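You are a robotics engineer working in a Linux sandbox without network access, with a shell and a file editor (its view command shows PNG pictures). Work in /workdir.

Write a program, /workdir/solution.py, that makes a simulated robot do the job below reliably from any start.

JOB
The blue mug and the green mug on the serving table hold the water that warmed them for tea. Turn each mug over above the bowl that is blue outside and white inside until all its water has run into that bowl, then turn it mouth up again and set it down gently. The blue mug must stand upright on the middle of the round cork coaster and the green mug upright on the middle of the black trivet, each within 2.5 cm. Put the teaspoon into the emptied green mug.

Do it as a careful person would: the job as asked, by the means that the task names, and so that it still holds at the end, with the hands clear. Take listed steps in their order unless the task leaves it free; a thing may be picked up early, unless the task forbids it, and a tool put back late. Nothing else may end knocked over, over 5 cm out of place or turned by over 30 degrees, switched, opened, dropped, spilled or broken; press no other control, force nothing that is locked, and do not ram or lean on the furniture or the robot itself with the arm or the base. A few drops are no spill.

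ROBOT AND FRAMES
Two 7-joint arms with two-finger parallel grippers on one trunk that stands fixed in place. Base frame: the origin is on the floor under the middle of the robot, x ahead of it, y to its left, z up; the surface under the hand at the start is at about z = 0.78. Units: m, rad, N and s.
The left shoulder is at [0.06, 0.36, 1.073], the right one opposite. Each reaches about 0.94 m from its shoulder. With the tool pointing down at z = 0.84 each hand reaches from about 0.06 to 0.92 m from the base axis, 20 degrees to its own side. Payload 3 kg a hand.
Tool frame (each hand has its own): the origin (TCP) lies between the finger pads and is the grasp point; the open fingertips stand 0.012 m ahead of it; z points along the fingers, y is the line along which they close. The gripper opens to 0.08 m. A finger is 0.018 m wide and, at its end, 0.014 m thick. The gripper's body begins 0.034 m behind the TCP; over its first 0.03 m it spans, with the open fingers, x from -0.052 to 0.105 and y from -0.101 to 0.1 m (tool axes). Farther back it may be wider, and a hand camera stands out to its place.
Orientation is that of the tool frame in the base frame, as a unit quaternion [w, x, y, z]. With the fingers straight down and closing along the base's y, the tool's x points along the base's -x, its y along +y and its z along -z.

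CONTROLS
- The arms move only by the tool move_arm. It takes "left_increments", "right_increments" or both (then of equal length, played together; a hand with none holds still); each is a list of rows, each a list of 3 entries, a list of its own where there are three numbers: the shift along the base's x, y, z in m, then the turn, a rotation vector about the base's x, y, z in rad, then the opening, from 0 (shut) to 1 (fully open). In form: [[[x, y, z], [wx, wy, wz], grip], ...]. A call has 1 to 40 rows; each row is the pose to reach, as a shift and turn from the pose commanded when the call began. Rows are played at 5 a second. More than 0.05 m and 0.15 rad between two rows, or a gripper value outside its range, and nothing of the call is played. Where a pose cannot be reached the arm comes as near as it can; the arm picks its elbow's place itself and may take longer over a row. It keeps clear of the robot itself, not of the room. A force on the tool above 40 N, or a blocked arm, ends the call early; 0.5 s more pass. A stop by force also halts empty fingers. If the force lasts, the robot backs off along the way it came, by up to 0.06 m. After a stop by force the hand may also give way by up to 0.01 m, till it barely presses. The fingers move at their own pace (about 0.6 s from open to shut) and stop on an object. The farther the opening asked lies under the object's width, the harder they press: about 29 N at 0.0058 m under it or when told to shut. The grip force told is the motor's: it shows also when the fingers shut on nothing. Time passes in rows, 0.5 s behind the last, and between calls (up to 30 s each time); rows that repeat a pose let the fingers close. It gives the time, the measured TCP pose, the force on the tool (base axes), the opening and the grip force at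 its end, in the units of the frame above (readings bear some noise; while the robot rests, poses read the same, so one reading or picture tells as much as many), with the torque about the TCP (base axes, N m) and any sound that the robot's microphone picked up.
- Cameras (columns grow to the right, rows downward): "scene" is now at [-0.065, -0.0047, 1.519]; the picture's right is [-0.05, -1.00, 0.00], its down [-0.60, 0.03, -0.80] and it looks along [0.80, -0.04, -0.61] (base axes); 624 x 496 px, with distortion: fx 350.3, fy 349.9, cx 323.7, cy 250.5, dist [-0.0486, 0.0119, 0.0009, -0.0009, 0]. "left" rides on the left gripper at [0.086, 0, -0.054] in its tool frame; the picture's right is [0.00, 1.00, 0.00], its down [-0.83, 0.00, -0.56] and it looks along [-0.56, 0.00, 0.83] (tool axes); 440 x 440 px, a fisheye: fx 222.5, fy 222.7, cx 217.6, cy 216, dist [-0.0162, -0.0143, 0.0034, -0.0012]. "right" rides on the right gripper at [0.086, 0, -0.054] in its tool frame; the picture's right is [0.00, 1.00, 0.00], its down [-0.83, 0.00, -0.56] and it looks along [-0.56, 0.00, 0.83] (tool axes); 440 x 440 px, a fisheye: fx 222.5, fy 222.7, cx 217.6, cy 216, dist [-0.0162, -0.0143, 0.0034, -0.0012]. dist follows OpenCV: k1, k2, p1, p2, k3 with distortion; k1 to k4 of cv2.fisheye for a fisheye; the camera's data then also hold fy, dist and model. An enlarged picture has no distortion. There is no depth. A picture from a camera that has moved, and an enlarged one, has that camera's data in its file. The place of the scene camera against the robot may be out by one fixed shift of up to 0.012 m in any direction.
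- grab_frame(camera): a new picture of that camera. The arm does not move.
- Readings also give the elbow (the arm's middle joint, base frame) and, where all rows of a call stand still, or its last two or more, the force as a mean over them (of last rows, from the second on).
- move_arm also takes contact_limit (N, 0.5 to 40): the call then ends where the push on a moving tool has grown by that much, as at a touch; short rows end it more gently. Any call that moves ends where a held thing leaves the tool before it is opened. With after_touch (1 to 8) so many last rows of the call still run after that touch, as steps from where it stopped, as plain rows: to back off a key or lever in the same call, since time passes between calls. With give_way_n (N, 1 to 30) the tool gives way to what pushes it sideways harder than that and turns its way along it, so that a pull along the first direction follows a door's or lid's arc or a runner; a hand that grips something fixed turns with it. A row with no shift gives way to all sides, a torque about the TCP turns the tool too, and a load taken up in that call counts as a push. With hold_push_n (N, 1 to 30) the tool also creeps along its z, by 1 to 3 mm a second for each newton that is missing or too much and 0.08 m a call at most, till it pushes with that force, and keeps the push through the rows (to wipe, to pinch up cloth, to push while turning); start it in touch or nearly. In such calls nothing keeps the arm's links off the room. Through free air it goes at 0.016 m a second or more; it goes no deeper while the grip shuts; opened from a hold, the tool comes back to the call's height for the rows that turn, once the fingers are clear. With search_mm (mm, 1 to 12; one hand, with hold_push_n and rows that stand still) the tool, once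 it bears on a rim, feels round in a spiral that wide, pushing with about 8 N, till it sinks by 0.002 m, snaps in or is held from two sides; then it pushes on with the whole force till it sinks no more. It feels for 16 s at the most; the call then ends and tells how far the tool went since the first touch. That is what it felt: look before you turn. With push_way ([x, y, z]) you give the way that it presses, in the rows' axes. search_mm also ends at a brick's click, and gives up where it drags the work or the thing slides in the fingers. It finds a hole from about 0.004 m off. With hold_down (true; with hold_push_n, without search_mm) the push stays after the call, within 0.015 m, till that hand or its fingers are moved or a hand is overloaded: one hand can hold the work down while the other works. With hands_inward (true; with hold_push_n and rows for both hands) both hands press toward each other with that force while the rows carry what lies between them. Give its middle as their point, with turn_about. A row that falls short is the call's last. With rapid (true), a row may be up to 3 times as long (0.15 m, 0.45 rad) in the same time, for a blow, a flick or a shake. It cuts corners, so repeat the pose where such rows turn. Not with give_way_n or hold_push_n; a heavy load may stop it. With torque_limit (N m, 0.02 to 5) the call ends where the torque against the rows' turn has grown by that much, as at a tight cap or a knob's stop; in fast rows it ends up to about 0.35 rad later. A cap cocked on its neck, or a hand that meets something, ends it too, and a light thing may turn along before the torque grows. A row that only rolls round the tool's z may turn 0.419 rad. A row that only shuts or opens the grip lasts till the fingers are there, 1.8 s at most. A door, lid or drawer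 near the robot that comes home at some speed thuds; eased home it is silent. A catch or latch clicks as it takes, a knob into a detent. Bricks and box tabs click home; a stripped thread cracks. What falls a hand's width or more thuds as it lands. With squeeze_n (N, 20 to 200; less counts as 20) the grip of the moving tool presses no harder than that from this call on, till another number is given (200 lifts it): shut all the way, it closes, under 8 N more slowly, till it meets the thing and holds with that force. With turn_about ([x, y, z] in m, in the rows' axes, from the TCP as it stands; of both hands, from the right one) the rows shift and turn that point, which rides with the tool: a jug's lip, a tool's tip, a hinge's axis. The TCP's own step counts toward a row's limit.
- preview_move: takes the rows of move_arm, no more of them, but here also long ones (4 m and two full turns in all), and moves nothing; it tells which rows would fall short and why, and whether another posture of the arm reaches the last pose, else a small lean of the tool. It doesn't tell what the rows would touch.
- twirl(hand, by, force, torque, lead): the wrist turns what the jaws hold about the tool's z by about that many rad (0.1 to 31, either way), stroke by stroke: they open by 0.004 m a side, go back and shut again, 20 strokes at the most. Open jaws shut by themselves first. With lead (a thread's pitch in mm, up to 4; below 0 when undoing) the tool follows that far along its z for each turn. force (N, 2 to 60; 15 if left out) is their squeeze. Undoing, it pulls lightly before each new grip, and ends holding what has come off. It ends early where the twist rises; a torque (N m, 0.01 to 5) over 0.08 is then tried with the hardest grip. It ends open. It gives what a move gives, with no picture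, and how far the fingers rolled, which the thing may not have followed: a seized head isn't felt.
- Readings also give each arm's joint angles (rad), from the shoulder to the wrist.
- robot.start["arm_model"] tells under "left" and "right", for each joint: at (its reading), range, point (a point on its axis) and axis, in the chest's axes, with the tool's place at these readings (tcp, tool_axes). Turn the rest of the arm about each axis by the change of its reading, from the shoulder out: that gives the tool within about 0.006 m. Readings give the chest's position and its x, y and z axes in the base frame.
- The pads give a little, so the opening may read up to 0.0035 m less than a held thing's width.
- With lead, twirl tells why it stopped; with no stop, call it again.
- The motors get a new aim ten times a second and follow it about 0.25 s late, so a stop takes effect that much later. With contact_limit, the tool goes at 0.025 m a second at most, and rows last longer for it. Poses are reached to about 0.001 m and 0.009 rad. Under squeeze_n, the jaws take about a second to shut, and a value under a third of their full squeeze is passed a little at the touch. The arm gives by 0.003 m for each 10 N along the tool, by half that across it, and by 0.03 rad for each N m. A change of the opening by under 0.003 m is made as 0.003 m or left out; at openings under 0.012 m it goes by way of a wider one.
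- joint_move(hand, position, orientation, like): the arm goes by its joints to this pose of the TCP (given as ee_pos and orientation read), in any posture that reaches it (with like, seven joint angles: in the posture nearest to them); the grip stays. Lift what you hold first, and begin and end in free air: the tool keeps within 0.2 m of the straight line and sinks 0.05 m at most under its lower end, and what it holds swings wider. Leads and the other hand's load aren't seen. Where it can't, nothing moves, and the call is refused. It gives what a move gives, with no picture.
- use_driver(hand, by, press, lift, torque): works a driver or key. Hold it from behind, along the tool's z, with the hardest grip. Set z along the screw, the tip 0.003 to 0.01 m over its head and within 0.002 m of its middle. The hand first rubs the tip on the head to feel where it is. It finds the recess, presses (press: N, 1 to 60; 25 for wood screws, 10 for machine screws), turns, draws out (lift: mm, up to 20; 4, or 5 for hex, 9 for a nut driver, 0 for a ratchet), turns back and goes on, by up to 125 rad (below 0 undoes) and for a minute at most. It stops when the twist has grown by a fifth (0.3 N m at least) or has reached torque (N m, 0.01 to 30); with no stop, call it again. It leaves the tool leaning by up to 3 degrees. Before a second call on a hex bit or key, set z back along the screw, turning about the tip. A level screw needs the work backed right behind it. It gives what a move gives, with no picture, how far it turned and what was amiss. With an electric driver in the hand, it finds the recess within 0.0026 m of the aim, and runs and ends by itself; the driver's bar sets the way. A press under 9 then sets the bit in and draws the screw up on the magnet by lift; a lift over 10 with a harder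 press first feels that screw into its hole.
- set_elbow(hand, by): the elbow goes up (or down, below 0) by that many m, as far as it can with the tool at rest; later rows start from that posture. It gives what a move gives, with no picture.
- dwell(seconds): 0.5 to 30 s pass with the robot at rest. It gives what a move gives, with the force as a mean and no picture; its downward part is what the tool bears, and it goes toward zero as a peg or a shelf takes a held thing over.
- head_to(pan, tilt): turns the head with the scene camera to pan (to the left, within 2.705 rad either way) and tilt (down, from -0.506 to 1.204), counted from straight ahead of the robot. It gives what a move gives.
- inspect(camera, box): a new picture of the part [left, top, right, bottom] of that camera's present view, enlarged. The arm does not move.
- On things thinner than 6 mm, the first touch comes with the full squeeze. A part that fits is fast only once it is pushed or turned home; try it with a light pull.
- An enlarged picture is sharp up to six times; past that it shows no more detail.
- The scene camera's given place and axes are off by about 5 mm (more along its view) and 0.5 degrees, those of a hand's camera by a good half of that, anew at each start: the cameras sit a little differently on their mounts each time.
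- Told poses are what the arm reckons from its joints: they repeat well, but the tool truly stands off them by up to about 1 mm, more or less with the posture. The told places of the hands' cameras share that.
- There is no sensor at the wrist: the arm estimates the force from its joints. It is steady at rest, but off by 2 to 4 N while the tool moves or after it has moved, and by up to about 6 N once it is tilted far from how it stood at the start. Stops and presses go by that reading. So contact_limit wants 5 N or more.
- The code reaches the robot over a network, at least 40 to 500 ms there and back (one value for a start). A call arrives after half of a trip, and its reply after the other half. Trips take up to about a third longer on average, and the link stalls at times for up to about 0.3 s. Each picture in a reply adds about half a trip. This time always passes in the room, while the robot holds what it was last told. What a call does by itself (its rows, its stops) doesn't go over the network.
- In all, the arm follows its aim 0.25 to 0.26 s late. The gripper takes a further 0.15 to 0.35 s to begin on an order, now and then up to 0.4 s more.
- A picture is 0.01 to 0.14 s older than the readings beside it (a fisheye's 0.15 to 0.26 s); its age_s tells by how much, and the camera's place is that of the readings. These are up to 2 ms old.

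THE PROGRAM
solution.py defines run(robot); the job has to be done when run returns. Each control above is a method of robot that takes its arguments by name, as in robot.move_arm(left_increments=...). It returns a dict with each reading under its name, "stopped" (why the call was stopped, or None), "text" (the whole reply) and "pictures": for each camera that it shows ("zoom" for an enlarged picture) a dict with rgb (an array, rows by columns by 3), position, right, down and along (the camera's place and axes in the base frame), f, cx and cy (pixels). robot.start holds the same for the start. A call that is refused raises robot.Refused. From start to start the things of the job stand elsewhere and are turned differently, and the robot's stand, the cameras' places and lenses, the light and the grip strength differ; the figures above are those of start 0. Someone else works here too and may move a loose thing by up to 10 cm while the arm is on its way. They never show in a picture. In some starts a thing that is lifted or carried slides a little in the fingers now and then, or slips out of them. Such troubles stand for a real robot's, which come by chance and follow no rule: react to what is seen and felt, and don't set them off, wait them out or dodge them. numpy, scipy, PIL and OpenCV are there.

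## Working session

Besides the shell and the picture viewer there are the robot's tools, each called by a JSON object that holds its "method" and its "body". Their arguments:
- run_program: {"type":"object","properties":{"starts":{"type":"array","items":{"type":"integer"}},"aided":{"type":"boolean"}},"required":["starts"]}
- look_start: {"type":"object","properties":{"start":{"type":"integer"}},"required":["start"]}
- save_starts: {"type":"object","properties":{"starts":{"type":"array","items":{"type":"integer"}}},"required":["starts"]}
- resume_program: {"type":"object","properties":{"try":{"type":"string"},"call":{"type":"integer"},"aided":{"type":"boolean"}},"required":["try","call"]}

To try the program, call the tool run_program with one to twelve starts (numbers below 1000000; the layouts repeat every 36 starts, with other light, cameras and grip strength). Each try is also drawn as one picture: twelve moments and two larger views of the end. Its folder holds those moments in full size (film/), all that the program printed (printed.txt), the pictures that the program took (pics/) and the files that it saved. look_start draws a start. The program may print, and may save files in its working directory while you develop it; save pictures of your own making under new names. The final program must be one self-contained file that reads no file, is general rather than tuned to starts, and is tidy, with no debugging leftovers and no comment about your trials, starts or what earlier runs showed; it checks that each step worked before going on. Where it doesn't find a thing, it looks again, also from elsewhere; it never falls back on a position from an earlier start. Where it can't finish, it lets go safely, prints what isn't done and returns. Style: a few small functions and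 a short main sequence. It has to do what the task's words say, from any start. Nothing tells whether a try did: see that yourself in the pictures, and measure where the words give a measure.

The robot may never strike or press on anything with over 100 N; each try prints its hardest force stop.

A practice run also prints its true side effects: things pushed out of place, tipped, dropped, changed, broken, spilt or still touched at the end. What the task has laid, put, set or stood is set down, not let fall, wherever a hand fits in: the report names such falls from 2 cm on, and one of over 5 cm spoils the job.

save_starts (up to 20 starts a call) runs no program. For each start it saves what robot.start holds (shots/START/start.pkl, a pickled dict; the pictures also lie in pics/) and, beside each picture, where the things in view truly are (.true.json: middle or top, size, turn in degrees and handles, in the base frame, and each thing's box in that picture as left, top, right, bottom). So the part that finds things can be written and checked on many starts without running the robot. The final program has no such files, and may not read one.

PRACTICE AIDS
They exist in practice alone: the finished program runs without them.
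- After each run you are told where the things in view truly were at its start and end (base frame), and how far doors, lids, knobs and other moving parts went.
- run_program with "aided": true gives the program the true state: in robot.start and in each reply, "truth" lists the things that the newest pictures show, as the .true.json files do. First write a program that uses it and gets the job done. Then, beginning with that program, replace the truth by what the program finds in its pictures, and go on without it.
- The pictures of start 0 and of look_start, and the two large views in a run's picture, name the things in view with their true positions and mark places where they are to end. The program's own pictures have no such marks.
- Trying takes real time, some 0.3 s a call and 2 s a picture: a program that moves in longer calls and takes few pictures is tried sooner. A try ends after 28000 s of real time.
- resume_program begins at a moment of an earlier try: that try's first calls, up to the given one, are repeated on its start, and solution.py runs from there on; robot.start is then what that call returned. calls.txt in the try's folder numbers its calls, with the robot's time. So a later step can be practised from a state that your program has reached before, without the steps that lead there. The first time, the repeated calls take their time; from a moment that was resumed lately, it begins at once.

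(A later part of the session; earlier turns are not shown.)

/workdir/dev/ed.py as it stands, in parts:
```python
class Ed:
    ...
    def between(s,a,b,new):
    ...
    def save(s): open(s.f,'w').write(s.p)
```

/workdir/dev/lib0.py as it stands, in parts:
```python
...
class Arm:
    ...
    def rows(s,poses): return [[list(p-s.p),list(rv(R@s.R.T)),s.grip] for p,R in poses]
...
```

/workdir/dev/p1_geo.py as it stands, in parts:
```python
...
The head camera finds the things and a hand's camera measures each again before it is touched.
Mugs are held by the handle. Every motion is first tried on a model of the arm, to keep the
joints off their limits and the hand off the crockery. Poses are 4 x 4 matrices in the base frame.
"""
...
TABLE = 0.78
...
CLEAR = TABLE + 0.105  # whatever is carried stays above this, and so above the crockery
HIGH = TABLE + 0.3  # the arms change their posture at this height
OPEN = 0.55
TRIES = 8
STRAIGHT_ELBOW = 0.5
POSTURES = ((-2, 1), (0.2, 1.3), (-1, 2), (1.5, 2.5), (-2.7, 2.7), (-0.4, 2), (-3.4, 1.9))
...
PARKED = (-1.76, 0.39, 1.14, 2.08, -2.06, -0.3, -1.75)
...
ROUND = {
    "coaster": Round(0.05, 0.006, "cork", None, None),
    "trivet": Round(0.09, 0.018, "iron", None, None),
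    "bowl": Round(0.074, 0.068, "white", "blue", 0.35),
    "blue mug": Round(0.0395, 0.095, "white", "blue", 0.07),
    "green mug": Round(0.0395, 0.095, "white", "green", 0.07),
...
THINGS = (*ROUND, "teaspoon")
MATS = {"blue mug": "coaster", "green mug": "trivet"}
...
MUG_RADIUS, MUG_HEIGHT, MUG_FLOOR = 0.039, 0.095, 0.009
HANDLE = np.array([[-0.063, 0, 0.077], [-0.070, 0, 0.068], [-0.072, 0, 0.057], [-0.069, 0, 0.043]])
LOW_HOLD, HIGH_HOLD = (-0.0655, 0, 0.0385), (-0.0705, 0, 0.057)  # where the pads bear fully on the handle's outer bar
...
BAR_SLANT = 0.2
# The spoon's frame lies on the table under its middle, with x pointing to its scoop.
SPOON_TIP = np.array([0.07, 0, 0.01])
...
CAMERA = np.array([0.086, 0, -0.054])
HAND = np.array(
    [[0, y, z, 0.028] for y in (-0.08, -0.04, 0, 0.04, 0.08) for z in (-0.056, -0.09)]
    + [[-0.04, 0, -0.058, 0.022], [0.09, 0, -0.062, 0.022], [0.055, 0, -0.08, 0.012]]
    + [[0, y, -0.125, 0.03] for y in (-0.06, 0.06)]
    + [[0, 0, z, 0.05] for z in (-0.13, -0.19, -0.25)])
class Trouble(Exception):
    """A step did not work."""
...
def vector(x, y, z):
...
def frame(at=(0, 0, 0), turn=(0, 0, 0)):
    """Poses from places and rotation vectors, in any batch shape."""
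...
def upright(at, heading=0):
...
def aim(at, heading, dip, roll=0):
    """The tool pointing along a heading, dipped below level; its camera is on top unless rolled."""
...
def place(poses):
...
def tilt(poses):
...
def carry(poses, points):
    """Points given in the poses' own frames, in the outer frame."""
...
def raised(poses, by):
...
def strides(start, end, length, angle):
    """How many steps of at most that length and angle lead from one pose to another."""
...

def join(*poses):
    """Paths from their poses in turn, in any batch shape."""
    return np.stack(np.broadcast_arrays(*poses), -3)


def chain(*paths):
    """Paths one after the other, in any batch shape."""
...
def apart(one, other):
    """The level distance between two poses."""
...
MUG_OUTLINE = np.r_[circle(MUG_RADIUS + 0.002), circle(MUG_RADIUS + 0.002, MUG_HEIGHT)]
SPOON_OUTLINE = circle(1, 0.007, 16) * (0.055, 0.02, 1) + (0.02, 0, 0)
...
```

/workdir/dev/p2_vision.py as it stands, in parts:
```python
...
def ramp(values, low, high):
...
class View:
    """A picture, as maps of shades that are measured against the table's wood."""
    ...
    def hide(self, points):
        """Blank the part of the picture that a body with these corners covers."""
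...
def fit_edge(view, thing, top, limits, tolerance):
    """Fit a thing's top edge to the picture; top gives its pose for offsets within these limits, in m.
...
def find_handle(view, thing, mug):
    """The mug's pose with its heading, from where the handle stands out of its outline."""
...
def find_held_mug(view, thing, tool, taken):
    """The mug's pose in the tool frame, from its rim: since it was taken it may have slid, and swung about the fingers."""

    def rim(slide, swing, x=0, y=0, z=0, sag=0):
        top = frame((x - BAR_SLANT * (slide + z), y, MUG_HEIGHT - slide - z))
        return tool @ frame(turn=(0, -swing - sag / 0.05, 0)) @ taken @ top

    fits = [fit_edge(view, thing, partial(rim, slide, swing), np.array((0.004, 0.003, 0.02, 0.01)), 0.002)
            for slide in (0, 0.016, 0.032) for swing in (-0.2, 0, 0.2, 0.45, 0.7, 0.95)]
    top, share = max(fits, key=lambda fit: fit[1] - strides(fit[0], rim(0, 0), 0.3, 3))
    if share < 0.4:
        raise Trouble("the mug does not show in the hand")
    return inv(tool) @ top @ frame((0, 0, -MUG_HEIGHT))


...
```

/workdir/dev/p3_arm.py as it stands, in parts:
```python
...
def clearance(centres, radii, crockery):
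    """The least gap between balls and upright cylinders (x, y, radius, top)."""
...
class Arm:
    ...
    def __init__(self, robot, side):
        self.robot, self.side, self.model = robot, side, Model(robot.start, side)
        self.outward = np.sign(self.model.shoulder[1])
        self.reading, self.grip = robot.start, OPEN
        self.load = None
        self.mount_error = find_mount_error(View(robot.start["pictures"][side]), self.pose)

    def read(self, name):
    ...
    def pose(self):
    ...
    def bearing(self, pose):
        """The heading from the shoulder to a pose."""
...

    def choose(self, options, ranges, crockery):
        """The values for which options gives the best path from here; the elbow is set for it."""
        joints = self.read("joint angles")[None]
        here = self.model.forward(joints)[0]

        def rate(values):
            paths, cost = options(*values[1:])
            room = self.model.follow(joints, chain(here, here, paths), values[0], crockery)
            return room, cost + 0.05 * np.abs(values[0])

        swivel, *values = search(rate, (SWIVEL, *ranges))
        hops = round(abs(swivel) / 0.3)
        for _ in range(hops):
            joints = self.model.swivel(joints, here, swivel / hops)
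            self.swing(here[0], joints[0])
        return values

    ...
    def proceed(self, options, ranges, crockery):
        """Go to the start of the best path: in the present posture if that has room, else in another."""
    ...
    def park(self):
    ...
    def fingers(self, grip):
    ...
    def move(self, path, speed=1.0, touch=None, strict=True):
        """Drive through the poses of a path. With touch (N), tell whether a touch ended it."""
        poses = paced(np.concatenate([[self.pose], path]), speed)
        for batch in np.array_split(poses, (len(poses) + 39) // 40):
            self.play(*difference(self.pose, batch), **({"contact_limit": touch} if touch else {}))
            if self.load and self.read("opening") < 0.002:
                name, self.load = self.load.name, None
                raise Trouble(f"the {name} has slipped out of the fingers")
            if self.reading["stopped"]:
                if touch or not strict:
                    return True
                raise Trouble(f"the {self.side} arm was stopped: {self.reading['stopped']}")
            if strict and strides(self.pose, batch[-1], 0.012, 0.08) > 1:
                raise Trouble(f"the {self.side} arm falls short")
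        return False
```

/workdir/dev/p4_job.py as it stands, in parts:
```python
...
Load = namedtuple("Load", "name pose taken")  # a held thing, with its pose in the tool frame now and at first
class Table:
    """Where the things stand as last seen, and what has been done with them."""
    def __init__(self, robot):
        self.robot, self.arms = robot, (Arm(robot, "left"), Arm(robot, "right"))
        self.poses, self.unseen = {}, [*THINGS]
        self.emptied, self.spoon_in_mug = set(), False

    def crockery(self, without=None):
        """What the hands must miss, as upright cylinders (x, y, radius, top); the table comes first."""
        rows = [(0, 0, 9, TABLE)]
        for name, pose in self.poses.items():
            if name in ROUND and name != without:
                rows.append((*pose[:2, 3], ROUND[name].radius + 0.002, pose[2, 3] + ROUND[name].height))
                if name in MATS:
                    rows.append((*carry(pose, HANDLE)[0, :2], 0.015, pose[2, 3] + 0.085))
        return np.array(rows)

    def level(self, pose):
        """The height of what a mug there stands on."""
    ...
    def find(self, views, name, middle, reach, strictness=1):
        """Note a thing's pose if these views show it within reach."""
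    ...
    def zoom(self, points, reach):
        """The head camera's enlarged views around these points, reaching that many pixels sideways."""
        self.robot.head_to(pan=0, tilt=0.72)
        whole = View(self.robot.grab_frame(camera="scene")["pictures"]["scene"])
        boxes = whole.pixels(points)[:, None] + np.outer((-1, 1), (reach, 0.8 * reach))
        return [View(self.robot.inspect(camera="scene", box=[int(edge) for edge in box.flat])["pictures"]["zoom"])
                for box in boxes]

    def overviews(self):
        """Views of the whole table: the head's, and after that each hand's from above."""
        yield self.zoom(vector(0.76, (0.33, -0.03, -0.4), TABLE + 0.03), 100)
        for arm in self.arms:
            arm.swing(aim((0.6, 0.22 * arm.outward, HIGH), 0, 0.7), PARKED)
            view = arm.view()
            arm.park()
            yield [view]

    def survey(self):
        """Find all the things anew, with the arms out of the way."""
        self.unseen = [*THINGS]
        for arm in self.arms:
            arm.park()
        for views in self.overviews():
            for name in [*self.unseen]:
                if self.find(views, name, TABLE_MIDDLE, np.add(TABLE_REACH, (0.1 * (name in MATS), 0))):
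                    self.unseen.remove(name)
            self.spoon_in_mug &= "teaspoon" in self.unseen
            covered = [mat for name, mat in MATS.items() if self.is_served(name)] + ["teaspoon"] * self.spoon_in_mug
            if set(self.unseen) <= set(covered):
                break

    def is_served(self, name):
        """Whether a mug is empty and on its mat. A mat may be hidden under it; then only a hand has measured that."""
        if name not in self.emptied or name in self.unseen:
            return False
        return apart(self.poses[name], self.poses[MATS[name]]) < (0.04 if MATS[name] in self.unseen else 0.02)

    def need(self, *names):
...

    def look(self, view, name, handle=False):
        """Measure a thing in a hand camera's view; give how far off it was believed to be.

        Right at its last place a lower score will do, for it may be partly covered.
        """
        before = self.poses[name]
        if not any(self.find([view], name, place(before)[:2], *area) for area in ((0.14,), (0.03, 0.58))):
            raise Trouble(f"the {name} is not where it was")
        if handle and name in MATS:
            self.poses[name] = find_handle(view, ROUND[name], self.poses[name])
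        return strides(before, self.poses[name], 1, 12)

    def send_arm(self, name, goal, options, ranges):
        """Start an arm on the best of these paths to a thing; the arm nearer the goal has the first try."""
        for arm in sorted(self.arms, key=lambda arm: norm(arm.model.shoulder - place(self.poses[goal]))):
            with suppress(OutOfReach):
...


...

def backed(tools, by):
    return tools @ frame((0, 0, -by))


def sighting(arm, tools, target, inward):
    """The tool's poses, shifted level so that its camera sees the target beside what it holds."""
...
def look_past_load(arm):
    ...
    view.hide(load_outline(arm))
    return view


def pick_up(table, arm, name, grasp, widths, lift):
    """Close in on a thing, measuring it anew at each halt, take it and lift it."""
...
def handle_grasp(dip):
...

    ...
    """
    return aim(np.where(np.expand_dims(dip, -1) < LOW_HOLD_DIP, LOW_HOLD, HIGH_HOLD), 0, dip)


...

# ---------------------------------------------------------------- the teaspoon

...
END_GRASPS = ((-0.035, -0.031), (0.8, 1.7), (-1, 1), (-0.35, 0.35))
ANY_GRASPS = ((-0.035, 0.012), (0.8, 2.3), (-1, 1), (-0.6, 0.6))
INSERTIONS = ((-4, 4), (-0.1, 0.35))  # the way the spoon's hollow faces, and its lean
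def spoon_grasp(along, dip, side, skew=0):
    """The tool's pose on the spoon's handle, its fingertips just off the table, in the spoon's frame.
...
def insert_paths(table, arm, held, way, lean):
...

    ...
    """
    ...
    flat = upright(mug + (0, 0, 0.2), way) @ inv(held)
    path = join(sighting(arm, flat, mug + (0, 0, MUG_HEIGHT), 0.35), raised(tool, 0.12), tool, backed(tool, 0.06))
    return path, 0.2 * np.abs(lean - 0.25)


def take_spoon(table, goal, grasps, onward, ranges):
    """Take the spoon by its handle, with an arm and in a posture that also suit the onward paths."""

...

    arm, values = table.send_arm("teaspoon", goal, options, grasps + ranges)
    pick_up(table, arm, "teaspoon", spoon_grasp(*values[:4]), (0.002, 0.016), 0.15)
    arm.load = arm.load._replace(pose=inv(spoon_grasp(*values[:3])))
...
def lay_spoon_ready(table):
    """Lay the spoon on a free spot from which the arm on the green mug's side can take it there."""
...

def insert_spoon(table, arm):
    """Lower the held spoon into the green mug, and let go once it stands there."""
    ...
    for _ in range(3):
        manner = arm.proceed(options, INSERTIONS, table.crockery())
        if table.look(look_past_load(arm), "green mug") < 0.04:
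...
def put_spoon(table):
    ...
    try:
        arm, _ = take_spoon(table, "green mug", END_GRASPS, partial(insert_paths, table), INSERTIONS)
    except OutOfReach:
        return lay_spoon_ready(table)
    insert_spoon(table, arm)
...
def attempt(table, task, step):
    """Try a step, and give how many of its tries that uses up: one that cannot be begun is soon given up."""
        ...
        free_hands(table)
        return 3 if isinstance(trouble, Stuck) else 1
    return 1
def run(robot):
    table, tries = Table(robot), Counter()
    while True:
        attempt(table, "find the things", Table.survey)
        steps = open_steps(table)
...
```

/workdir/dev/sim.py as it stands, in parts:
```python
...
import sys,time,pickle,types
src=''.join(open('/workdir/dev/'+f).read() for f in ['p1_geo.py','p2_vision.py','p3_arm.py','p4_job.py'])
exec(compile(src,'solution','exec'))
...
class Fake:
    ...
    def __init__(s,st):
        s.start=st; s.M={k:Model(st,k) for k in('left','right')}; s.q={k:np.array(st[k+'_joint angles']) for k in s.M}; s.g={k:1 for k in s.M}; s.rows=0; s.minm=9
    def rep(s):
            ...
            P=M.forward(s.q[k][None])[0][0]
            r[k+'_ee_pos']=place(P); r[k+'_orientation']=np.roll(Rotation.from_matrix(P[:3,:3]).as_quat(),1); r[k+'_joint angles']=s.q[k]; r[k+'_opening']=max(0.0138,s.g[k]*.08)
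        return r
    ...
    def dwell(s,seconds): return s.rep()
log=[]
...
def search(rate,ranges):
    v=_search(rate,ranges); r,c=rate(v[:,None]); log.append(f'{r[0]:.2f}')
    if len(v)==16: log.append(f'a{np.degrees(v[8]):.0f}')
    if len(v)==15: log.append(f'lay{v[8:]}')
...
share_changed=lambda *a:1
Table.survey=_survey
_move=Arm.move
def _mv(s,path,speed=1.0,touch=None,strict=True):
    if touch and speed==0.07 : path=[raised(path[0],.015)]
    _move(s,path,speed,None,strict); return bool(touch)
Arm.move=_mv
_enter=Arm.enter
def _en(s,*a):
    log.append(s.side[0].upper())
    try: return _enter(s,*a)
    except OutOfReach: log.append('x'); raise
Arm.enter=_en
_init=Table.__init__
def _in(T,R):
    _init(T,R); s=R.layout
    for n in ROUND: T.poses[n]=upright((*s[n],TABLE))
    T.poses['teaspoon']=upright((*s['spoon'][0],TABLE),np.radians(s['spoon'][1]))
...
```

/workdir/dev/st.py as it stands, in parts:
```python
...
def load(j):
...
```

```bash
cd /workdir/dev; python3 - <<'E'
from ed import Ed
e=Ed('p1_geo.py')
e.rep('''Mugs are held by the handle. Every motion is first tried on a model of the arm, to keep the
joints off their limits and the hand off the crockery. Poses are 4 x 4 matrices in the base frame.''','''A mug is held across its wall, just under the rim. Every motion is first tried on a model of the arm,
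to keep the joints off their limits and the hand off the crockery. What one arm cannot do alone is
handed to the other by way of the table. Poses are 4 x 4 matrices in the base frame.''')
e.rep('''OPEN = 0.55
TRIES = 8
''','''TRIES = 12
''')
e.between('LOW_HOLD, HIGH_HOLD','# The spoon\'s frame','')
e.rep('''def join(*poses):''','''def backed(tools, by):
    return tools @ frame((0, 0, -by))


def join(*poses):''')
e.save()

e=Ed('p2_vision.py')
e.between('''    def rim(slide, swing''','''    top, share = max(fits''','''    def rim(slide, swing, x=0, y=0, z=0, sag=0):
        return tool @ frame(turn=(0, swing + sag / 0.05, 0)) @ taken @ frame((x, y, MUG_HEIGHT - slide - z))

    fits = [fit_edge(view, thing, partial(rim, slide, swing), np.array((0.012, 0.012, 0.012, 0.012)), 0.001)
            for slide in (0, 0.014) for swing in (-0.3, 0, 0.3, 0.6)]
''')
e.save()

e=Ed('p3_arm.py')
e.rep("self.reading, self.grip = robot.start, OPEN\n        self.load = None\n","self.reading, self.grip, self.load = robot.start, 1, None\n")
e.rep('''            if self.load and self.read("opening") < 0.002:''','''            if self.load and (self.read("opening") < 0.002 or "left the tool" in str(self.reading["stopped"])):''')
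e.save()

e=Ed('p4_job.py')
e.rep('''        self.poses, self.unseen = {}, [*THINGS]
''','''        self.poses, self.unseen, self.head_error = {}, [*THINGS], np.zeros(3)
''')
e.between('''        for name, pose in self.poses.items():
            if name in ROUND and name != without:''','''        return np.array(rows)''','''        for name, pose in self.poses.items():
            if name in ROUND and name != without:
                rows.append((*pose[:2, 3], ROUND[name].radius + 0.002, pose[2, 3] + ROUND[name].height))
            if name in MATS and name != without:
                rows.append((*carry(pose, HANDLE)[0, :2], 0.015, pose[2, 3] + 0.085))
            if name == "teaspoon" != without:
                rows += [(x, y, 0.015, z) for x, y, z in carry(pose, np.linspace(SPOON_TIP * (-1, 1, 1), SPOON_TIP, 4))]
''')
e.rep('''        return [View(self.robot.inspect(camera="scene", box=[int(edge) for edge in box.flat])["pictures"]["zoom"])
                for box in boxes]
''','''        replies = (self.robot.inspect(camera="scene", box=[int(edge) for edge in box.flat]) for box in boxes)
        return [View(reply["pictures"]["zoom"], self.head_error) for reply in replies]
''')
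e.between('''        for arm in self.arms:
            arm.swing(aim((0.6, 0.22''','''    def survey(self):''','''        for arm in self.arms:
            yield [arm.overview()]

''')
e.rep('''    def is_served(self, name):''','''    def align_head(self):
        """Learn how far the head's camera sits off its told place, by measuring again with the hands' cameras."""
        self.survey()
        first, eye = dict(self.poses), np.array(self.robot.start["pictures"]["scene"]["position"])
        views = [arm.overview() for arm in self.arms]
        names = [name for name in ROUND if name in first and self.find(views, name, place(first[name])[:2], 0.06)]

        def misses(error):
            rays = np.array([place(first[name]) - eye for name in names])
            moved = eye + error + rays * (1 - error[2] / rays[:, 2:])
            return (moved - [place(self.poses[name]) for name in names]).ravel()

        if len(names) > 2:
            self.head_error = least_squares(misses, np.zeros(3), loss="cauchy", f_scale=0.005).x

    def is_served(self, name):''')
e.between('''    def look(self, view, name, handle=False):''','''    def send_arm''','''    def look(self, view, name, handle=False):
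        """Measure a thing in a hand camera's view; give how far off it was believed to be.

        Right at its last place a lower score will do, for it may be partly covered.
        """
        before = self.poses[name]
        if not any(self.find([view], name, place(before)[:2], *area) for area in ((0.14,), (0.03, 0.58))):
            raise Trouble(f"the {name} is not where it was")
        if handle:
            self.poses[name] = find_handle(view, ROUND[name], self.poses[name])
        return strides(before, self.poses[name], 1, 12)

''')
e.between('''def backed(tools, by):''','''# ---------------------------------------------------------------- the teaspoon''','''def sighting(arm, tools, target):
    """The tool's poses, shifted level so that its camera sees the target beside what it holds."""
    eye, ray = carry(tools, [CAMERA])[..., 0, :], tools[..., :3, :3] @ (-0.35, -0.5 * arm.outward, 0.7)
    shift = target - eye - ray * (target[2] - eye[..., 2:]) / np.minimum(ray[..., 2:], -0.5)
    return frame(shift * (1, 1, 0)) @ tools


def outline(name, poses):
    return carry(poses, MUG_OUTLINE if name in MATS else SPOON_OUTLINE)


def crowding(table, name, poses):
    """The cost of leaving a thing at these poses, for being near to the others."""
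    return 30 * np.maximum(0.04 - clearance(outline(name, poses), 0, table.crockery(without=name)[1:]), 0)


def look_past_load(arm):
    """The view of what lies around the held thing; it also shows how a mug sits in the fingers."""
    view, (name, _, taken) = arm.view(), arm.load
    if name in MATS:
        arm.load = Load(name, find_held_mug(view, ROUND[name], arm.pose, taken), taken)
    view.hide(outline(name, arm.pose @ arm.load.pose))
    return view


def close_on(table, arm, name, halts, opening, widths):
    """Go through these halts in a thing's frame, measuring it anew before each, and shut the fingers at the last."""
    arm.fingers(opening)
    for i, halt in enumerate(halts):
        if table.look(arm.view(), name, handle=name in MATS and i == 0) > (0.02 if i else 0.05):
            raise Trouble(f"the {name} is not where the hand was going")
        tool = table.poses[name] @ halt
        arm.move([tool], 0.12 if i else 0.6, touch=8 if i else None)
    if norm(place(arm.pose) - place(tool)) > 0.003:
        raise Trouble(f"the fingers met something on their way to the {name}")
    arm.fingers(0)
    if not widths[0] < arm.read("opening") < widths[1]:
        raise Trouble(f"the fingers missed the {name}")


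def lift(arm, name, held, by):
    arm.load = Load(name, held, held)
    arm.move([raised(arm.pose, by)], 0.4)


def let_go(arm):
    """Open the fingers a little, and draw back."""
    arm.load = None
    arm.fingers(min(float(arm.read("opening") + 0.014) / 0.08, 1))
    arm.move([backed(arm.pose, 0.06)], 0.4, strict=False)


def lay_down(table, arm, goal, strict=True):
    """Bring the held thing over its goal, lower it gently till it rests there, and let go."""
    name, held, _ = arm.load
    table.poses[name], tool = goal, goal @ inv(held)
    start = raised(arm.pose, max(CLEAR - outline(name, arm.pose @ held)[:, 2].min(), 0) * (apart(arm.pose, tool) > 0.04))
    arm.move([start, raised(tool, max(place(start)[2] - place(tool)[2], 0.03))], 0.7, strict=strict)
    for gap in (0.04, 0.012):
        with suppress(Trouble):
            look_past_load(arm)
        tool = goal @ inv(arm.load.pose)
        arm.move([raised(tool, gap)], 0.3, touch=10, strict=strict)
    gap = place(arm.pose)[2] - place(tool)[2]
    for _ in range(5):
        arm.move([raised(arm.pose, -gap - 0.015)], 0.07, touch=5, strict=False)
        gap, before = place(arm.pose)[2] - place(tool)[2], gap
        if gap < 0.004 or before - gap < 0.002:
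            break
    let_go(arm)


def hand_over(table, name, goal, take, sides, ways):
    """Lay a thing on a free spot at the table's front, from which the arm on the goal's side can take it."""
    side = np.sign(place(table.poses[goal])[1])

    def spot(x, y, way):
        return upright(vector(place(table.poses["trivet"])[0] + x, side * y, TABLE), -side * way)

    def onward(arm, held, x, y, way):
        tool = spot(x, y, way) @ inv(held)
        cost = crowding(table, name, spot(x, y, way)) + x - y + 0.1 * np.abs(way - np.mean(ways))
        return join(raised(tool, 0.13), tool, backed(tool, 0.06)), cost

    arm, manner = take(table, name, onward, ((-0.02, 0.05), sides, ways))
    lay_down(table, arm, spot(*manner))


def free_hands(table):
    """After a mishap: put back whatever is still held, and draw the hands away."""
    for arm in table.arms:
        with suppress(Trouble, table.robot.Refused):
            if arm.load:
                lay_down(table, arm, table.poses[arm.load.name], strict=False)
                continue
        with suppress(Trouble, table.robot.Refused):
            if arm.grip == 0 or place(arm.pose)[2] < CLEAR + 0.02:
                let_go(arm)


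# ---------------------------------------------------------------- the mugs

MUG_GRASPS = ((0.73, 1.25), (-0.35, 0.35))  # the tool's dip, and its heading against the mug's
# The ways of pouring: heading, its change, how late the tool levels out, its roll and which way,
# the mug's tilt in the end, and how far the lip stays short of the bowl's middle.
POURS = ((-1, 1), (-0.6, 0.6), (1, 3.5), (2.75, np.pi), (-0.3, 1), (2.15, 2.6), (0, 0.04))
POURS_AHEAD = (*POURS[:-1], (0, 0.028))  # a plan from afar leaves some slack
TURNS = ((-1.2, 1.2),)


def mug_grasp(dip, skew, back=0):
    """The tool's pose across a mug's wall, as deep under the rim as the palm allows, in the mug's frame."""
    depth = np.interp(dip, (0.73, 1.19, 1.57), (0.01, 0.025, 0.031))
    return upright((0, 0, 0), skew) @ aim(vector(-0.002 - back, 0, MUG_HEIGHT - depth), 0, dip)


def take_mug(name, table, goal, onward, ranges):
    """Take a mug with an arm and in a posture that also suit the onward paths.

    The jaws barely span it, so they slide on from behind: that nudges it into their middle.
    """

    def options(arm, dip, skew, *manner):
        near, tool, beyond = (table.poses[name] @ mug_grasp(dip, skew, back) for back in (0.045, 0, -0.006))
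        paths, cost = onward(arm, inv(mug_grasp(dip, skew)), *manner)
        path = join(raised(near, 0.09), near, beyond, raised(tool, 0.11), paths[..., 0, :, :])
        return chain(path, paths), cost + np.interp(dip, (0.73, 0.82, 1, 1.25), (0.2, 0.05, 0, 0.05)) + 0.3 * np.abs(skew)

    arm, (dip, skew, *manner) = table.send_arm(name, goal, options, MUG_GRASPS + ranges)
    close_on(table, arm, name, [mug_grasp(dip, skew, back) for back in (0.045, 0, 0)], 1, (0.073, 0.081))
    lift(arm, name, inv(mug_grasp(dip, skew)), 0.11)
    return arm, manner


def draw_nearer(table, name):
    """Pull a mug nearer by its handle, if it stands too far off to be taken."""

    def pull(way, length):
        return frame(-vector(length * np.cos(way), length * np.sin(way), 0))

    def options(arm, dip, way, length):
        tool, shift = table.poses[name] @ aim(HANDLE[2], 0, dip), pull(arm.bearing(table.poses[name]) + way, length)
        path = join(raised(backed(tool, 0.04), 0.12), backed(tool, 0.04), tool, shift @ tool, backed(shift @ tool, 0.06))
        return path, crowding(table, name, shift @ table.poses[name]) + 0.2 * np.abs(way) - 5 * length

    arm, (dip, way, length) = table.send_arm(name, name, options, ((0.6, 1.2), (-0.8, 0.8), (0.025, 0.06)))
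    grasp = aim(HANDLE[2], 0, dip)
    close_on(table, arm, name, [backed(grasp, 0.04), grasp], 0.55, (0.008, 0.02))
    arm.move([pull(arm.bearing(table.poses[name]) + way, length) @ arm.pose], 0.2)
    let_go(arm)


def pour_paths(table, arm, held, *manner):
    """Paths that roll a held mug over while its lowest lip comes above the bowl, and their costs.

    They begin short of the bowl, where the camera sees it past the mug. The stream should fall
    no farther than need be and miss the fingers, and the mug should keep off what stands beyond the bowl.
    """
    start, swing, delay, roll, sense, turned, short = np.asarray(manner)[..., None]
    bowl = table.poses["bowl"]
    done, way = np.linspace(0, 1, 15), arm.bearing(bowl)
    level = np.arctan2(-held[..., 2, 2], held[..., 0, 2])[..., None]
    dip = level + (np.pi - turned - 2 * level) * done ** delay
    tools = aim((0, 0, 0), way + start + swing * done, dip, np.copysign(roll, sense * arm.outward) * done)
    mugs = tools @ held[..., None, :, :]
    axis = mugs[..., :3, 2]
    down = axis * axis[..., 2:] - (0, 0, 1)
    down[..., 0, :] = down[..., 1, :] * (1, 1, 0)
    heel = place(mugs) + MUG_RADIUS * down / norm(down, axis=-1, keepdims=True)
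    lip = heel + MUG_HEIGHT * axis
    lag = (short + 0.12 * (1 - ramp(tilt(mugs), 0, 1)))[..., None] * vector(np.cos(way), np.sin(way), 0)
    shift = place(bowl) - lag - 0.01 * axis[..., 8:9, :] - lip
    hand = (carry(tools, HAND[:, :3])[..., 2] - HAND[:, 3]).min(-1) + 0.01
    shift[..., 2] = CLEAR - np.min([lip[..., 2], heel[..., 2], hand], 0)
    running = np.interp(tilt(mugs), (1.05, 1.25, 1.6, 1.8), (0, 1, 1, 0))
    fall = (running * (lip[..., 2] + shift[..., 2] - CLEAR)).max(-1)
    graze = (running * (0.02 - np.sum(lip * tools[..., :3, 0], -1))).max(-1)
    beyond = np.maximum((place(mugs) + shift)[..., 0].max(-1) + MUG_RADIUS - place(bowl)[0] - 0.08, 0)
    return frame(shift) @ tools, 3 * (fall + beyond + short[..., 0]) + 40 * graze - 0.2 * turned[..., 0]


def check_hold(arm):
    """The view past a full mug, which must still sit well between the fingers."""
    view = look_past_load(arm)
    if strides(inv(arm.load.pose), inv(arm.load.taken), 0.008, 0.3) > 1:
        raise Trouble(f"the {arm.load.name} has slid in the fingers")
    return view


def pour(table, arm, manner):
    """Turn the held mug over above the bowl, and back."""
    name = arm.load.name

    def options(*manner):
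        return pour_paths(table, arm, arm.load.pose, *manner)

    check_hold(arm)
    for _ in range(4):
        arm.move(options(*manner)[0][:1], 0.7)
        if table.look(check_hold(arm), "bowl") < 0.02:
            break
    else:
        raise Trouble("the bowl does not stay in place")
    manner = arm.choose(options, POURS, table.crockery(without=name))
    arm.move(options(*manner)[0][:1], 0.7)
    if table.look(check_hold(arm), "bowl") > 0.02:
        raise Trouble("the bowl has been moved")
    path = options(*manner)[0]
    try:
        arm.move(path, 0.5)
        arm.reading = arm.robot.dwell(seconds=2)
        turned = arm.pose
    finally:
        arm.move(path[strides(arm.pose, path, 1, 1).argmin()::-1], strict=False)
    look_past_load(arm)
    if tilt(turned @ arm.load.pose) < 1.85:
        raise Trouble(f"the {name} was not turned over far enough")
    table.emptied.add(name)


def mat_top(table, name):
    return place(table.poses[MATS[name]]) + (0, 0, ROUND[MATS[name]].height)


def stand_paths(spot, arm, held, turn):
    """Paths that sight a spot and stand a held mug on it with that heading, and their costs."""
    tool = upright(spot, turn) @ inv(held)
    above = raised(tool, CLEAR + 0.01 - spot[2])
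    return join(sighting(arm, above, spot), above, tool, backed(tool, 0.06)), 0.2 * np.abs(turn)


def set_down(table, arm):
    """Stand the held mug on the middle of its mat; if that is too far, put it back for the other arm."""
    name = arm.load.name

    def go_to(spot):
        return arm.proceed(partial(stand_paths, spot, arm, arm.load.pose), TURNS, table.crockery(without=name))

    with suppress(OutOfReach):
        for _ in range(3):
            turn, = go_to(mat_top(table, name))
            if table.look(look_past_load(arm), MATS[name]) < 0.04:
                return lay_down(table, arm, upright(mat_top(table, name), turn))
        raise Trouble(f"the {MATS[name]} does not stay in place")
    turn, = go_to(place(table.poses[name]))
    lay_down(table, arm, upright(place(table.poses[name]), turn))


def bring_within_reach(table, name, goal):
    try:
        hand_over(table, name, goal, partial(take_mug, name), (-0.2, 0.1), (-0.3, 0.3))
    except OutOfReach:
        draw_nearer(table, name)


def serve(table, name):
    """Empty a mug and stand it on its mat, or get as far with that as one arm can."""
    table.need(name, MATS[name], "bowl")
    full = name not in table.emptied
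    onward = (partial(pour_paths, table), POURS_AHEAD) if full else (partial(stand_paths, mat_top(table, name)), TURNS)
    try:
        arm, manner = take_mug(name, table, MATS[name], *onward)
    except OutOfReach:
        return bring_within_reach(table, name, "bowl" if full else MATS[name])
    if full:
        pour(table, arm, manner)
    set_down(table, arm)


''')
e.rep("sighting(arm, flat, mug + (0, 0, MUG_HEIGHT), 0.35)","sighting(arm, flat, mug + (0, 0, MUG_HEIGHT))")
e.rep("def take_spoon(table, goal, grasps, onward, ranges):","def take_spoon(grasps, table, goal, onward, ranges):")
e.between('''    pick_up(table, arm, "teaspoon"''','''def insert_spoon''','''    grasp = spoon_grasp(*values[:4])
    close_on(table, arm, "teaspoon", [backed(grasp, 0.04), grasp], 0.55, (0.002, 0.016))
    lift(arm, "teaspoon", inv(spoon_grasp(*values[:3])), 0.15)
    return arm, values[4:]


''')
e.rep("manner = arm.proceed(options, INSERTIONS, table.crockery())",'manner = arm.proceed(options, INSERTIONS, table.crockery(without="teaspoon"))')
e.rep('''take_spoon(table, "green mug", END_GRASPS, partial''','''take_spoon(END_GRASPS, table, "green mug", partial''')
e.rep("return lay_spoon_ready(table)",'''return hand_over(table, "teaspoon", "green mug", partial(take_spoon, ANY_GRASPS), (-0.1, 0.1), (0.3, 1.5))''')
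e.rep("return 3 if isinstance","return 4 if isinstance")
e.rep('''    table, tries = Table(robot), Counter()
''','''    table, tries = Table(robot), Counter()
    attempt(table, "check the head's camera", Table.align_head)
''')
e.save()
e=Ed('p3_arm.py')
e.rep('''    def choose(self, options''','''    def overview(self):
        """A view of the arm's side of the table from above."""
        self.swing(aim((0.6, 0.22 * self.outward, HIGH), 0, 0.7), PARKED)
        view = self.view()
        self.park()
        return view

    def choose(self, options''')
e.save()
e=Ed('sim.py')
e.rep("r[k+'_opening']=max(0.0138,s.g[k]*.08)","r[k+'_opening']=max(s.w,s.g[k]*.08)").rep("s.rows=0;","s.rows=0; s.w=.0138;")
e.between("    if len(v)==16:","    return v",'''    if len(v)==17: log.append(f'a{np.degrees(v[8]):.0f} T{np.degrees(v[15]):.0f} s{v[16]*1e3:.0f}')
    if len(v)==8: log.append(f'T{np.degrees(v[6]):.0f} s{v[7]*1e3:.0f}')
    if len(v)==15: log.append(f'lay{v[12:]}')
    if len(v)==13: log.append(f'over{v[8:]}')
    if len(v)==11: log.append(f'{v[8:]}')
''')
e.rep("Table.survey=_survey","""Table.survey=_survey
Table.align_head=_survey
_close=close_on
def close_on(T,arm,name,halts,opening,widths):
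    T.robot.w=.078 if opening==1 else .0138
    _close(T,arm,name,halts,opening,widths)
_draw=draw_nearer
def draw_nearer(T,name):
    log.append('DRAW'); P=[a.pose for a in T.arms]; seen={}
    global let_go
    lg=let_go
    def lg2(arm):
        T.poses[name]=upright((*carry(arm.pose,[(0,0,0)])[0,:2]-HANDLE[2,:2],TABLE)); lg(arm)
    let_go=lg2
    try: _draw(T,name)
    finally: let_go=lg""")
e.save()
E
sh build.sh; export OMP_NUM_THREADS=1 OPENBLAS_NUM_THREADS=1; (timeout 570 python3 sim.py 2 5 11 13 > o1 2>&1 & timeout 570 python3 sim.py 0 29 24 19 > o2 2>&1; wait); cat o1 o2
```

```text
2 L x R x L 0.36 over[ 1.06 -0.   -0.02 -0.01 -0.03] L x R 0.33 a52 T139 s1 0.33 T149 s19 0.36 R 0.34 a62 T139 s25 0.32 T144 s14 0.35 R 0.32 0.33 <Done.> min 0.33 rows 697 105s
5 L x R x L x R x DRAW L 0.35 [1.07 0.   0.06] L 0.28 a62 T144 s8 0.27 T149 s0 0.35 R 0.21 a58 T128 s18 0.29 T125 s9 0.29 R 0.25 0.39 <Done.> min 0.27 rows 657 90s
11 L 0.09 a43 T129 s8 0.18 T146 s0 0.16 R 0.29 a47 T131 s14 0.32 T125 s12 0.34 R 0.23 0.36 <Done.> min 0.14 rows 574 59s
13 L 0.16 a49 T143 s28 0.23 T149 s40 0.36 R x L 0.16 a46 T149 s28 0.25 T149 s39 L x 0.35 R 0.41 [ 1.01 -0.    0.  ] 0.43 R 0.32 0.36 <Done.> min 0.22 rows 695 88s
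0 L 0.33 a62 T129 s2 0.28 T139 s38 0.35 R 0.30 a59 T131 s1 0.36 T123 s0 0.35 R 0.34 0.35 <Done.> min 0.28 rows 580 44s
29 L x R x L x R x DRAW L 0.33 [ 1.05 -0.    0.06] L 0.28 a56 T149 s5 0.34 T149 s10 0.35 R x L 0.33 a46 T145 s2 0.36 T148 s4 L x 0.35 R 0.44 [ 1.02  0.   -0.01] 0.48 R 0.24 0.24 <Done.> min 0.33 rows 798 111s
24 L x R x L x R x DRAW L 0.36 [ 1.01 -0.    0.06] L 0.32 a54 T148 s27 0.32 T147 s20 0.35 R x L 0.15 a47 T149 s20 0.32 T149 s18 L x 0.20 R 0.48 [ 1.02 -0.01 -0.  ] 0.49 R x L x R 0.23 lay[-0.01  0.1   1.36] R 0.34 0.33 <Done.> min 0.00 rows 938 165s
19 L 0.35 a57 T144 s7 0.36 T149 s11 0.36 R x L 0.14 a46 T147 s11 0.25 T149 s1 L x 0.24 R 0.44 [1.   0.   0.01] 0.43 R 0.19 0.20 <Done.> min 0.16 rows 719 100s
```

```bash
cd /workdir; wc -l dev/p*.py solution.py; cat dev/p1_geo.py
```

```text
   179 dev/p1_geo.py
   203 dev/p2_vision.py
   246 dev/p3_arm.py
   513 dev/p4_job.py
   287 dev/p4_old.py
     7 dev/pic.py
  1141 solution.py
  2576 total
"""Empty both mugs into the slop bowl, stand them on their mats, put the teaspoon into the green one.

The head camera finds the things and a hand's camera measures each again before it is touched.
A mug is held across its wall, just under the rim. Every motion is first tried on a model of the arm,
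to keep the joints off their limits and the hand off the crockery. What one arm cannot do alone is
handed to the other by way of the table. Poses are 4 x 4 matrices in the base frame.
"""
from collections import Counter, namedtuple
from contextlib import suppress
from functools import partial

import cv2
import numpy as np
from numpy.linalg import inv, norm
from scipy.optimize import least_squares
from scipy.spatial.transform import Rotation

TABLE = 0.78
TABLE_MIDDLE, TABLE_REACH = (0.73, -0.04), (0.25, 0.68)  # the part of it that the hands can reach
CLEAR = TABLE + 0.105  # whatever is carried stays above this, and so above the crockery
HIGH = TABLE + 0.3  # the arms change their posture at this height
TRIES = 12
STRAIGHT_ELBOW = 0.5
POSTURES = ((-2, 1), (0.2, 1.3), (-1, 2), (1.5, 2.5), (-2.7, 2.7), (-0.4, 2), (-3.4, 1.9))
SWIVEL = (-1.5, 1.5)
RANDOM = np.random.default_rng(0)
PARKED = (-1.76, 0.39, 1.14, 2.08, -2.06, -0.3, -1.75)

# A round thing: its top edge, the shade inside that edge, its outer wall's colour and from how far aside that shows.
Round = namedtuple("Round", "radius height shade wall aside")
ROUND = {
    "coaster": Round(0.05, 0.006, "cork", None, None),
    "trivet": Round(0.09, 0.018, "iron", None, None),
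    "bowl": Round(0.074, 0.068, "white", "blue", 0.35),
    "blue mug": Round(0.0395, 0.095, "white", "blue", 0.07),
    "green mug": Round(0.0395, 0.095, "white", "green", 0.07),
}
THINGS = (*ROUND, "teaspoon")
MATS = {"blue mug": "coaster", "green mug": "trivet"}
# A mug's frame stands on the middle of its foot, with x pointing away from the handle.
MUG_RADIUS, MUG_HEIGHT, MUG_FLOOR = 0.039, 0.095, 0.009
HANDLE = np.array([[-0.063, 0, 0.077], [-0.070, 0, 0.068], [-0.072, 0, 0.057], [-0.069, 0, 0.043]])
# The spoon's frame lies on the table under its middle, with x pointing to its scoop.
SPOON_TIP = np.array([0.07, 0, 0.01])
# Balls (x, y, z, radius) in the tool frame that cover the gripper's body, its camera and the wrist.
CAMERA = np.array([0.086, 0, -0.054])
HAND = np.array(
    [[0, y, z, 0.028] for y in (-0.08, -0.04, 0, 0.04, 0.08) for z in (-0.056, -0.09)]
    + [[-0.04, 0, -0.058, 0.022], [0.09, 0, -0.062, 0.022], [0.055, 0, -0.08, 0.012]]
    + [[0, y, -0.125, 0.03] for y in (-0.06, 0.06)]
    + [[0, 0, z, 0.05] for z in (-0.13, -0.19, -0.25)])


class Trouble(Exception):
    """A step did not work."""


class Stuck(Trouble):
    """A step cannot be begun as things stand."""


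class OutOfReach(Stuck):
    """None of the paths tried suits the arm."""


# ---------------------------------------------------------------- geometry

def vector(x, y, z):
    return np.stack(np.broadcast_arrays(x, y, z), -1).astype(float)


def frame(at=(0, 0, 0), turn=(0, 0, 0)):
    """Poses from places and rotation vectors, in any batch shape."""
    at, turn = np.broadcast_arrays(np.array(at, float), np.array(turn, float))
    poses = np.zeros(at.shape[:-1] + (4, 4))
    poses[..., :3, :3] = Rotation.from_rotvec(turn.reshape(-1, 3).copy()).as_matrix().reshape(at.shape + (3,))
    poses[..., :3, 3], poses[..., 3, 3] = at, 1
    return poses


def upright(at, heading=0):
    return frame(at, vector(0, 0, heading))


def aim(at, heading, dip, roll=0):
    """The tool pointing along a heading, dipped below level; its camera is on top unless rolled."""
    return upright(at, heading) @ frame(turn=vector(0, np.pi / 2 + dip, 0)) @ upright((0, 0, 0), np.pi + roll)


def place(poses):
    return poses[..., :3, 3]


def heading(pose):
    return np.arctan2(pose[1, 0], pose[0, 0])


def tilt(poses):
    return np.arccos(np.clip(poses[..., 2, 2], -1, 1))


def carry(poses, points):
    """Points given in the poses' own frames, in the outer frame."""
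    return np.asarray(points) @ np.swapaxes(poses[..., :3, :3], -1, -2) + poses[..., None, :3, 3]


def raised(poses, by):
    return frame(vector(0, 0, by)) @ poses


def difference(start, end):
    """The shift and the rotation vector that lead from one pose to another."""
    turn = end[..., :3, :3] @ np.swapaxes(start[..., :3, :3], -1, -2)
    return place(end) - place(start), Rotation.from_matrix(turn.reshape(-1, 3, 3)).as_rotvec().reshape(turn.shape[:-1])


def blend(start, end, part):
    shift, turn = difference(start, end)
    poses = frame(turn=turn * part) @ start
    poses[..., :3, 3] = place(start) + shift * part
    return poses


def strides(start, end, length, angle):
    """How many steps of at most that length and angle lead from one pose to another."""
    shift, turn = difference(start, end)
    return np.maximum(norm(shift, axis=-1) / length, norm(turn, axis=-1) / angle)


def paced(path, speed):
    """Poses along a path, one for each row of a move, that start and end softly."""
    marks = np.cumsum(np.r_[0, strides(path[:-1], path[1:], 0.03 * speed, 0.12 * speed) + 1e-6])
    rows = np.arange(1, int(marks[-1]) + 4)
    done = np.cumsum(np.minimum(np.minimum(rows, rows[::-1]), 3))
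    at = np.interp(done / done[-1] * marks[-1], marks, np.arange(len(path)))
    leg = np.minimum(at.astype(int), len(path) - 2)
    return blend(path[leg], path[leg + 1], (at - leg)[:, None])


def overhead(poses):
    """The poses taken up high, and back from the tall things at the table's far side."""
    return frame(vector(np.minimum(0.7 - place(poses)[..., 0], 0), 0, HIGH - place(poses)[..., 2])) @ poses


def backed(tools, by):
    return tools @ frame((0, 0, -by))


def join(*poses):
    """Paths from their poses in turn, in any batch shape."""
    return np.stack(np.broadcast_arrays(*poses), -3)


def chain(*paths):
    """Paths one after the other, in any batch shape."""
    return join(*(pose for path in paths for pose in np.moveaxis(path, -3, 0)))


def circle(radius, z=0, count=48):
    angle = np.linspace(0, 2 * np.pi, count, endpoint=False)
    return vector(radius * np.cos(angle), radius * np.sin(angle), z)


def apart(one, other):
    """The level distance between two poses."""
    return norm((place(one) - place(other))[..., :2], axis=-1)


def spread(count, *ranges):
    """Rows of values scattered over the given ranges."""
    return RANDOM.uniform(*np.transpose(ranges), (count, len(ranges)))


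MUG_OUTLINE = np.r_[circle(MUG_RADIUS + 0.002), circle(MUG_RADIUS + 0.002, MUG_HEIGHT)]
SPOON_OUTLINE = circle(1, 0.007, 16) * (0.055, 0.02, 1) + (0.02, 0, 0)
FINGER_OUTLINE = vector([[-11], [11]], (0, 17, 45, 0), (13, 13, -35, -35)).reshape(-1, 3) / 1000
PAD_OUTLINE = vector(5, (40.3, 50.7, 51.1, 41, 34.7, 35.5), (12.4, 12.5, -1.9, -11.8, -11.6, 1)) / 1000
```

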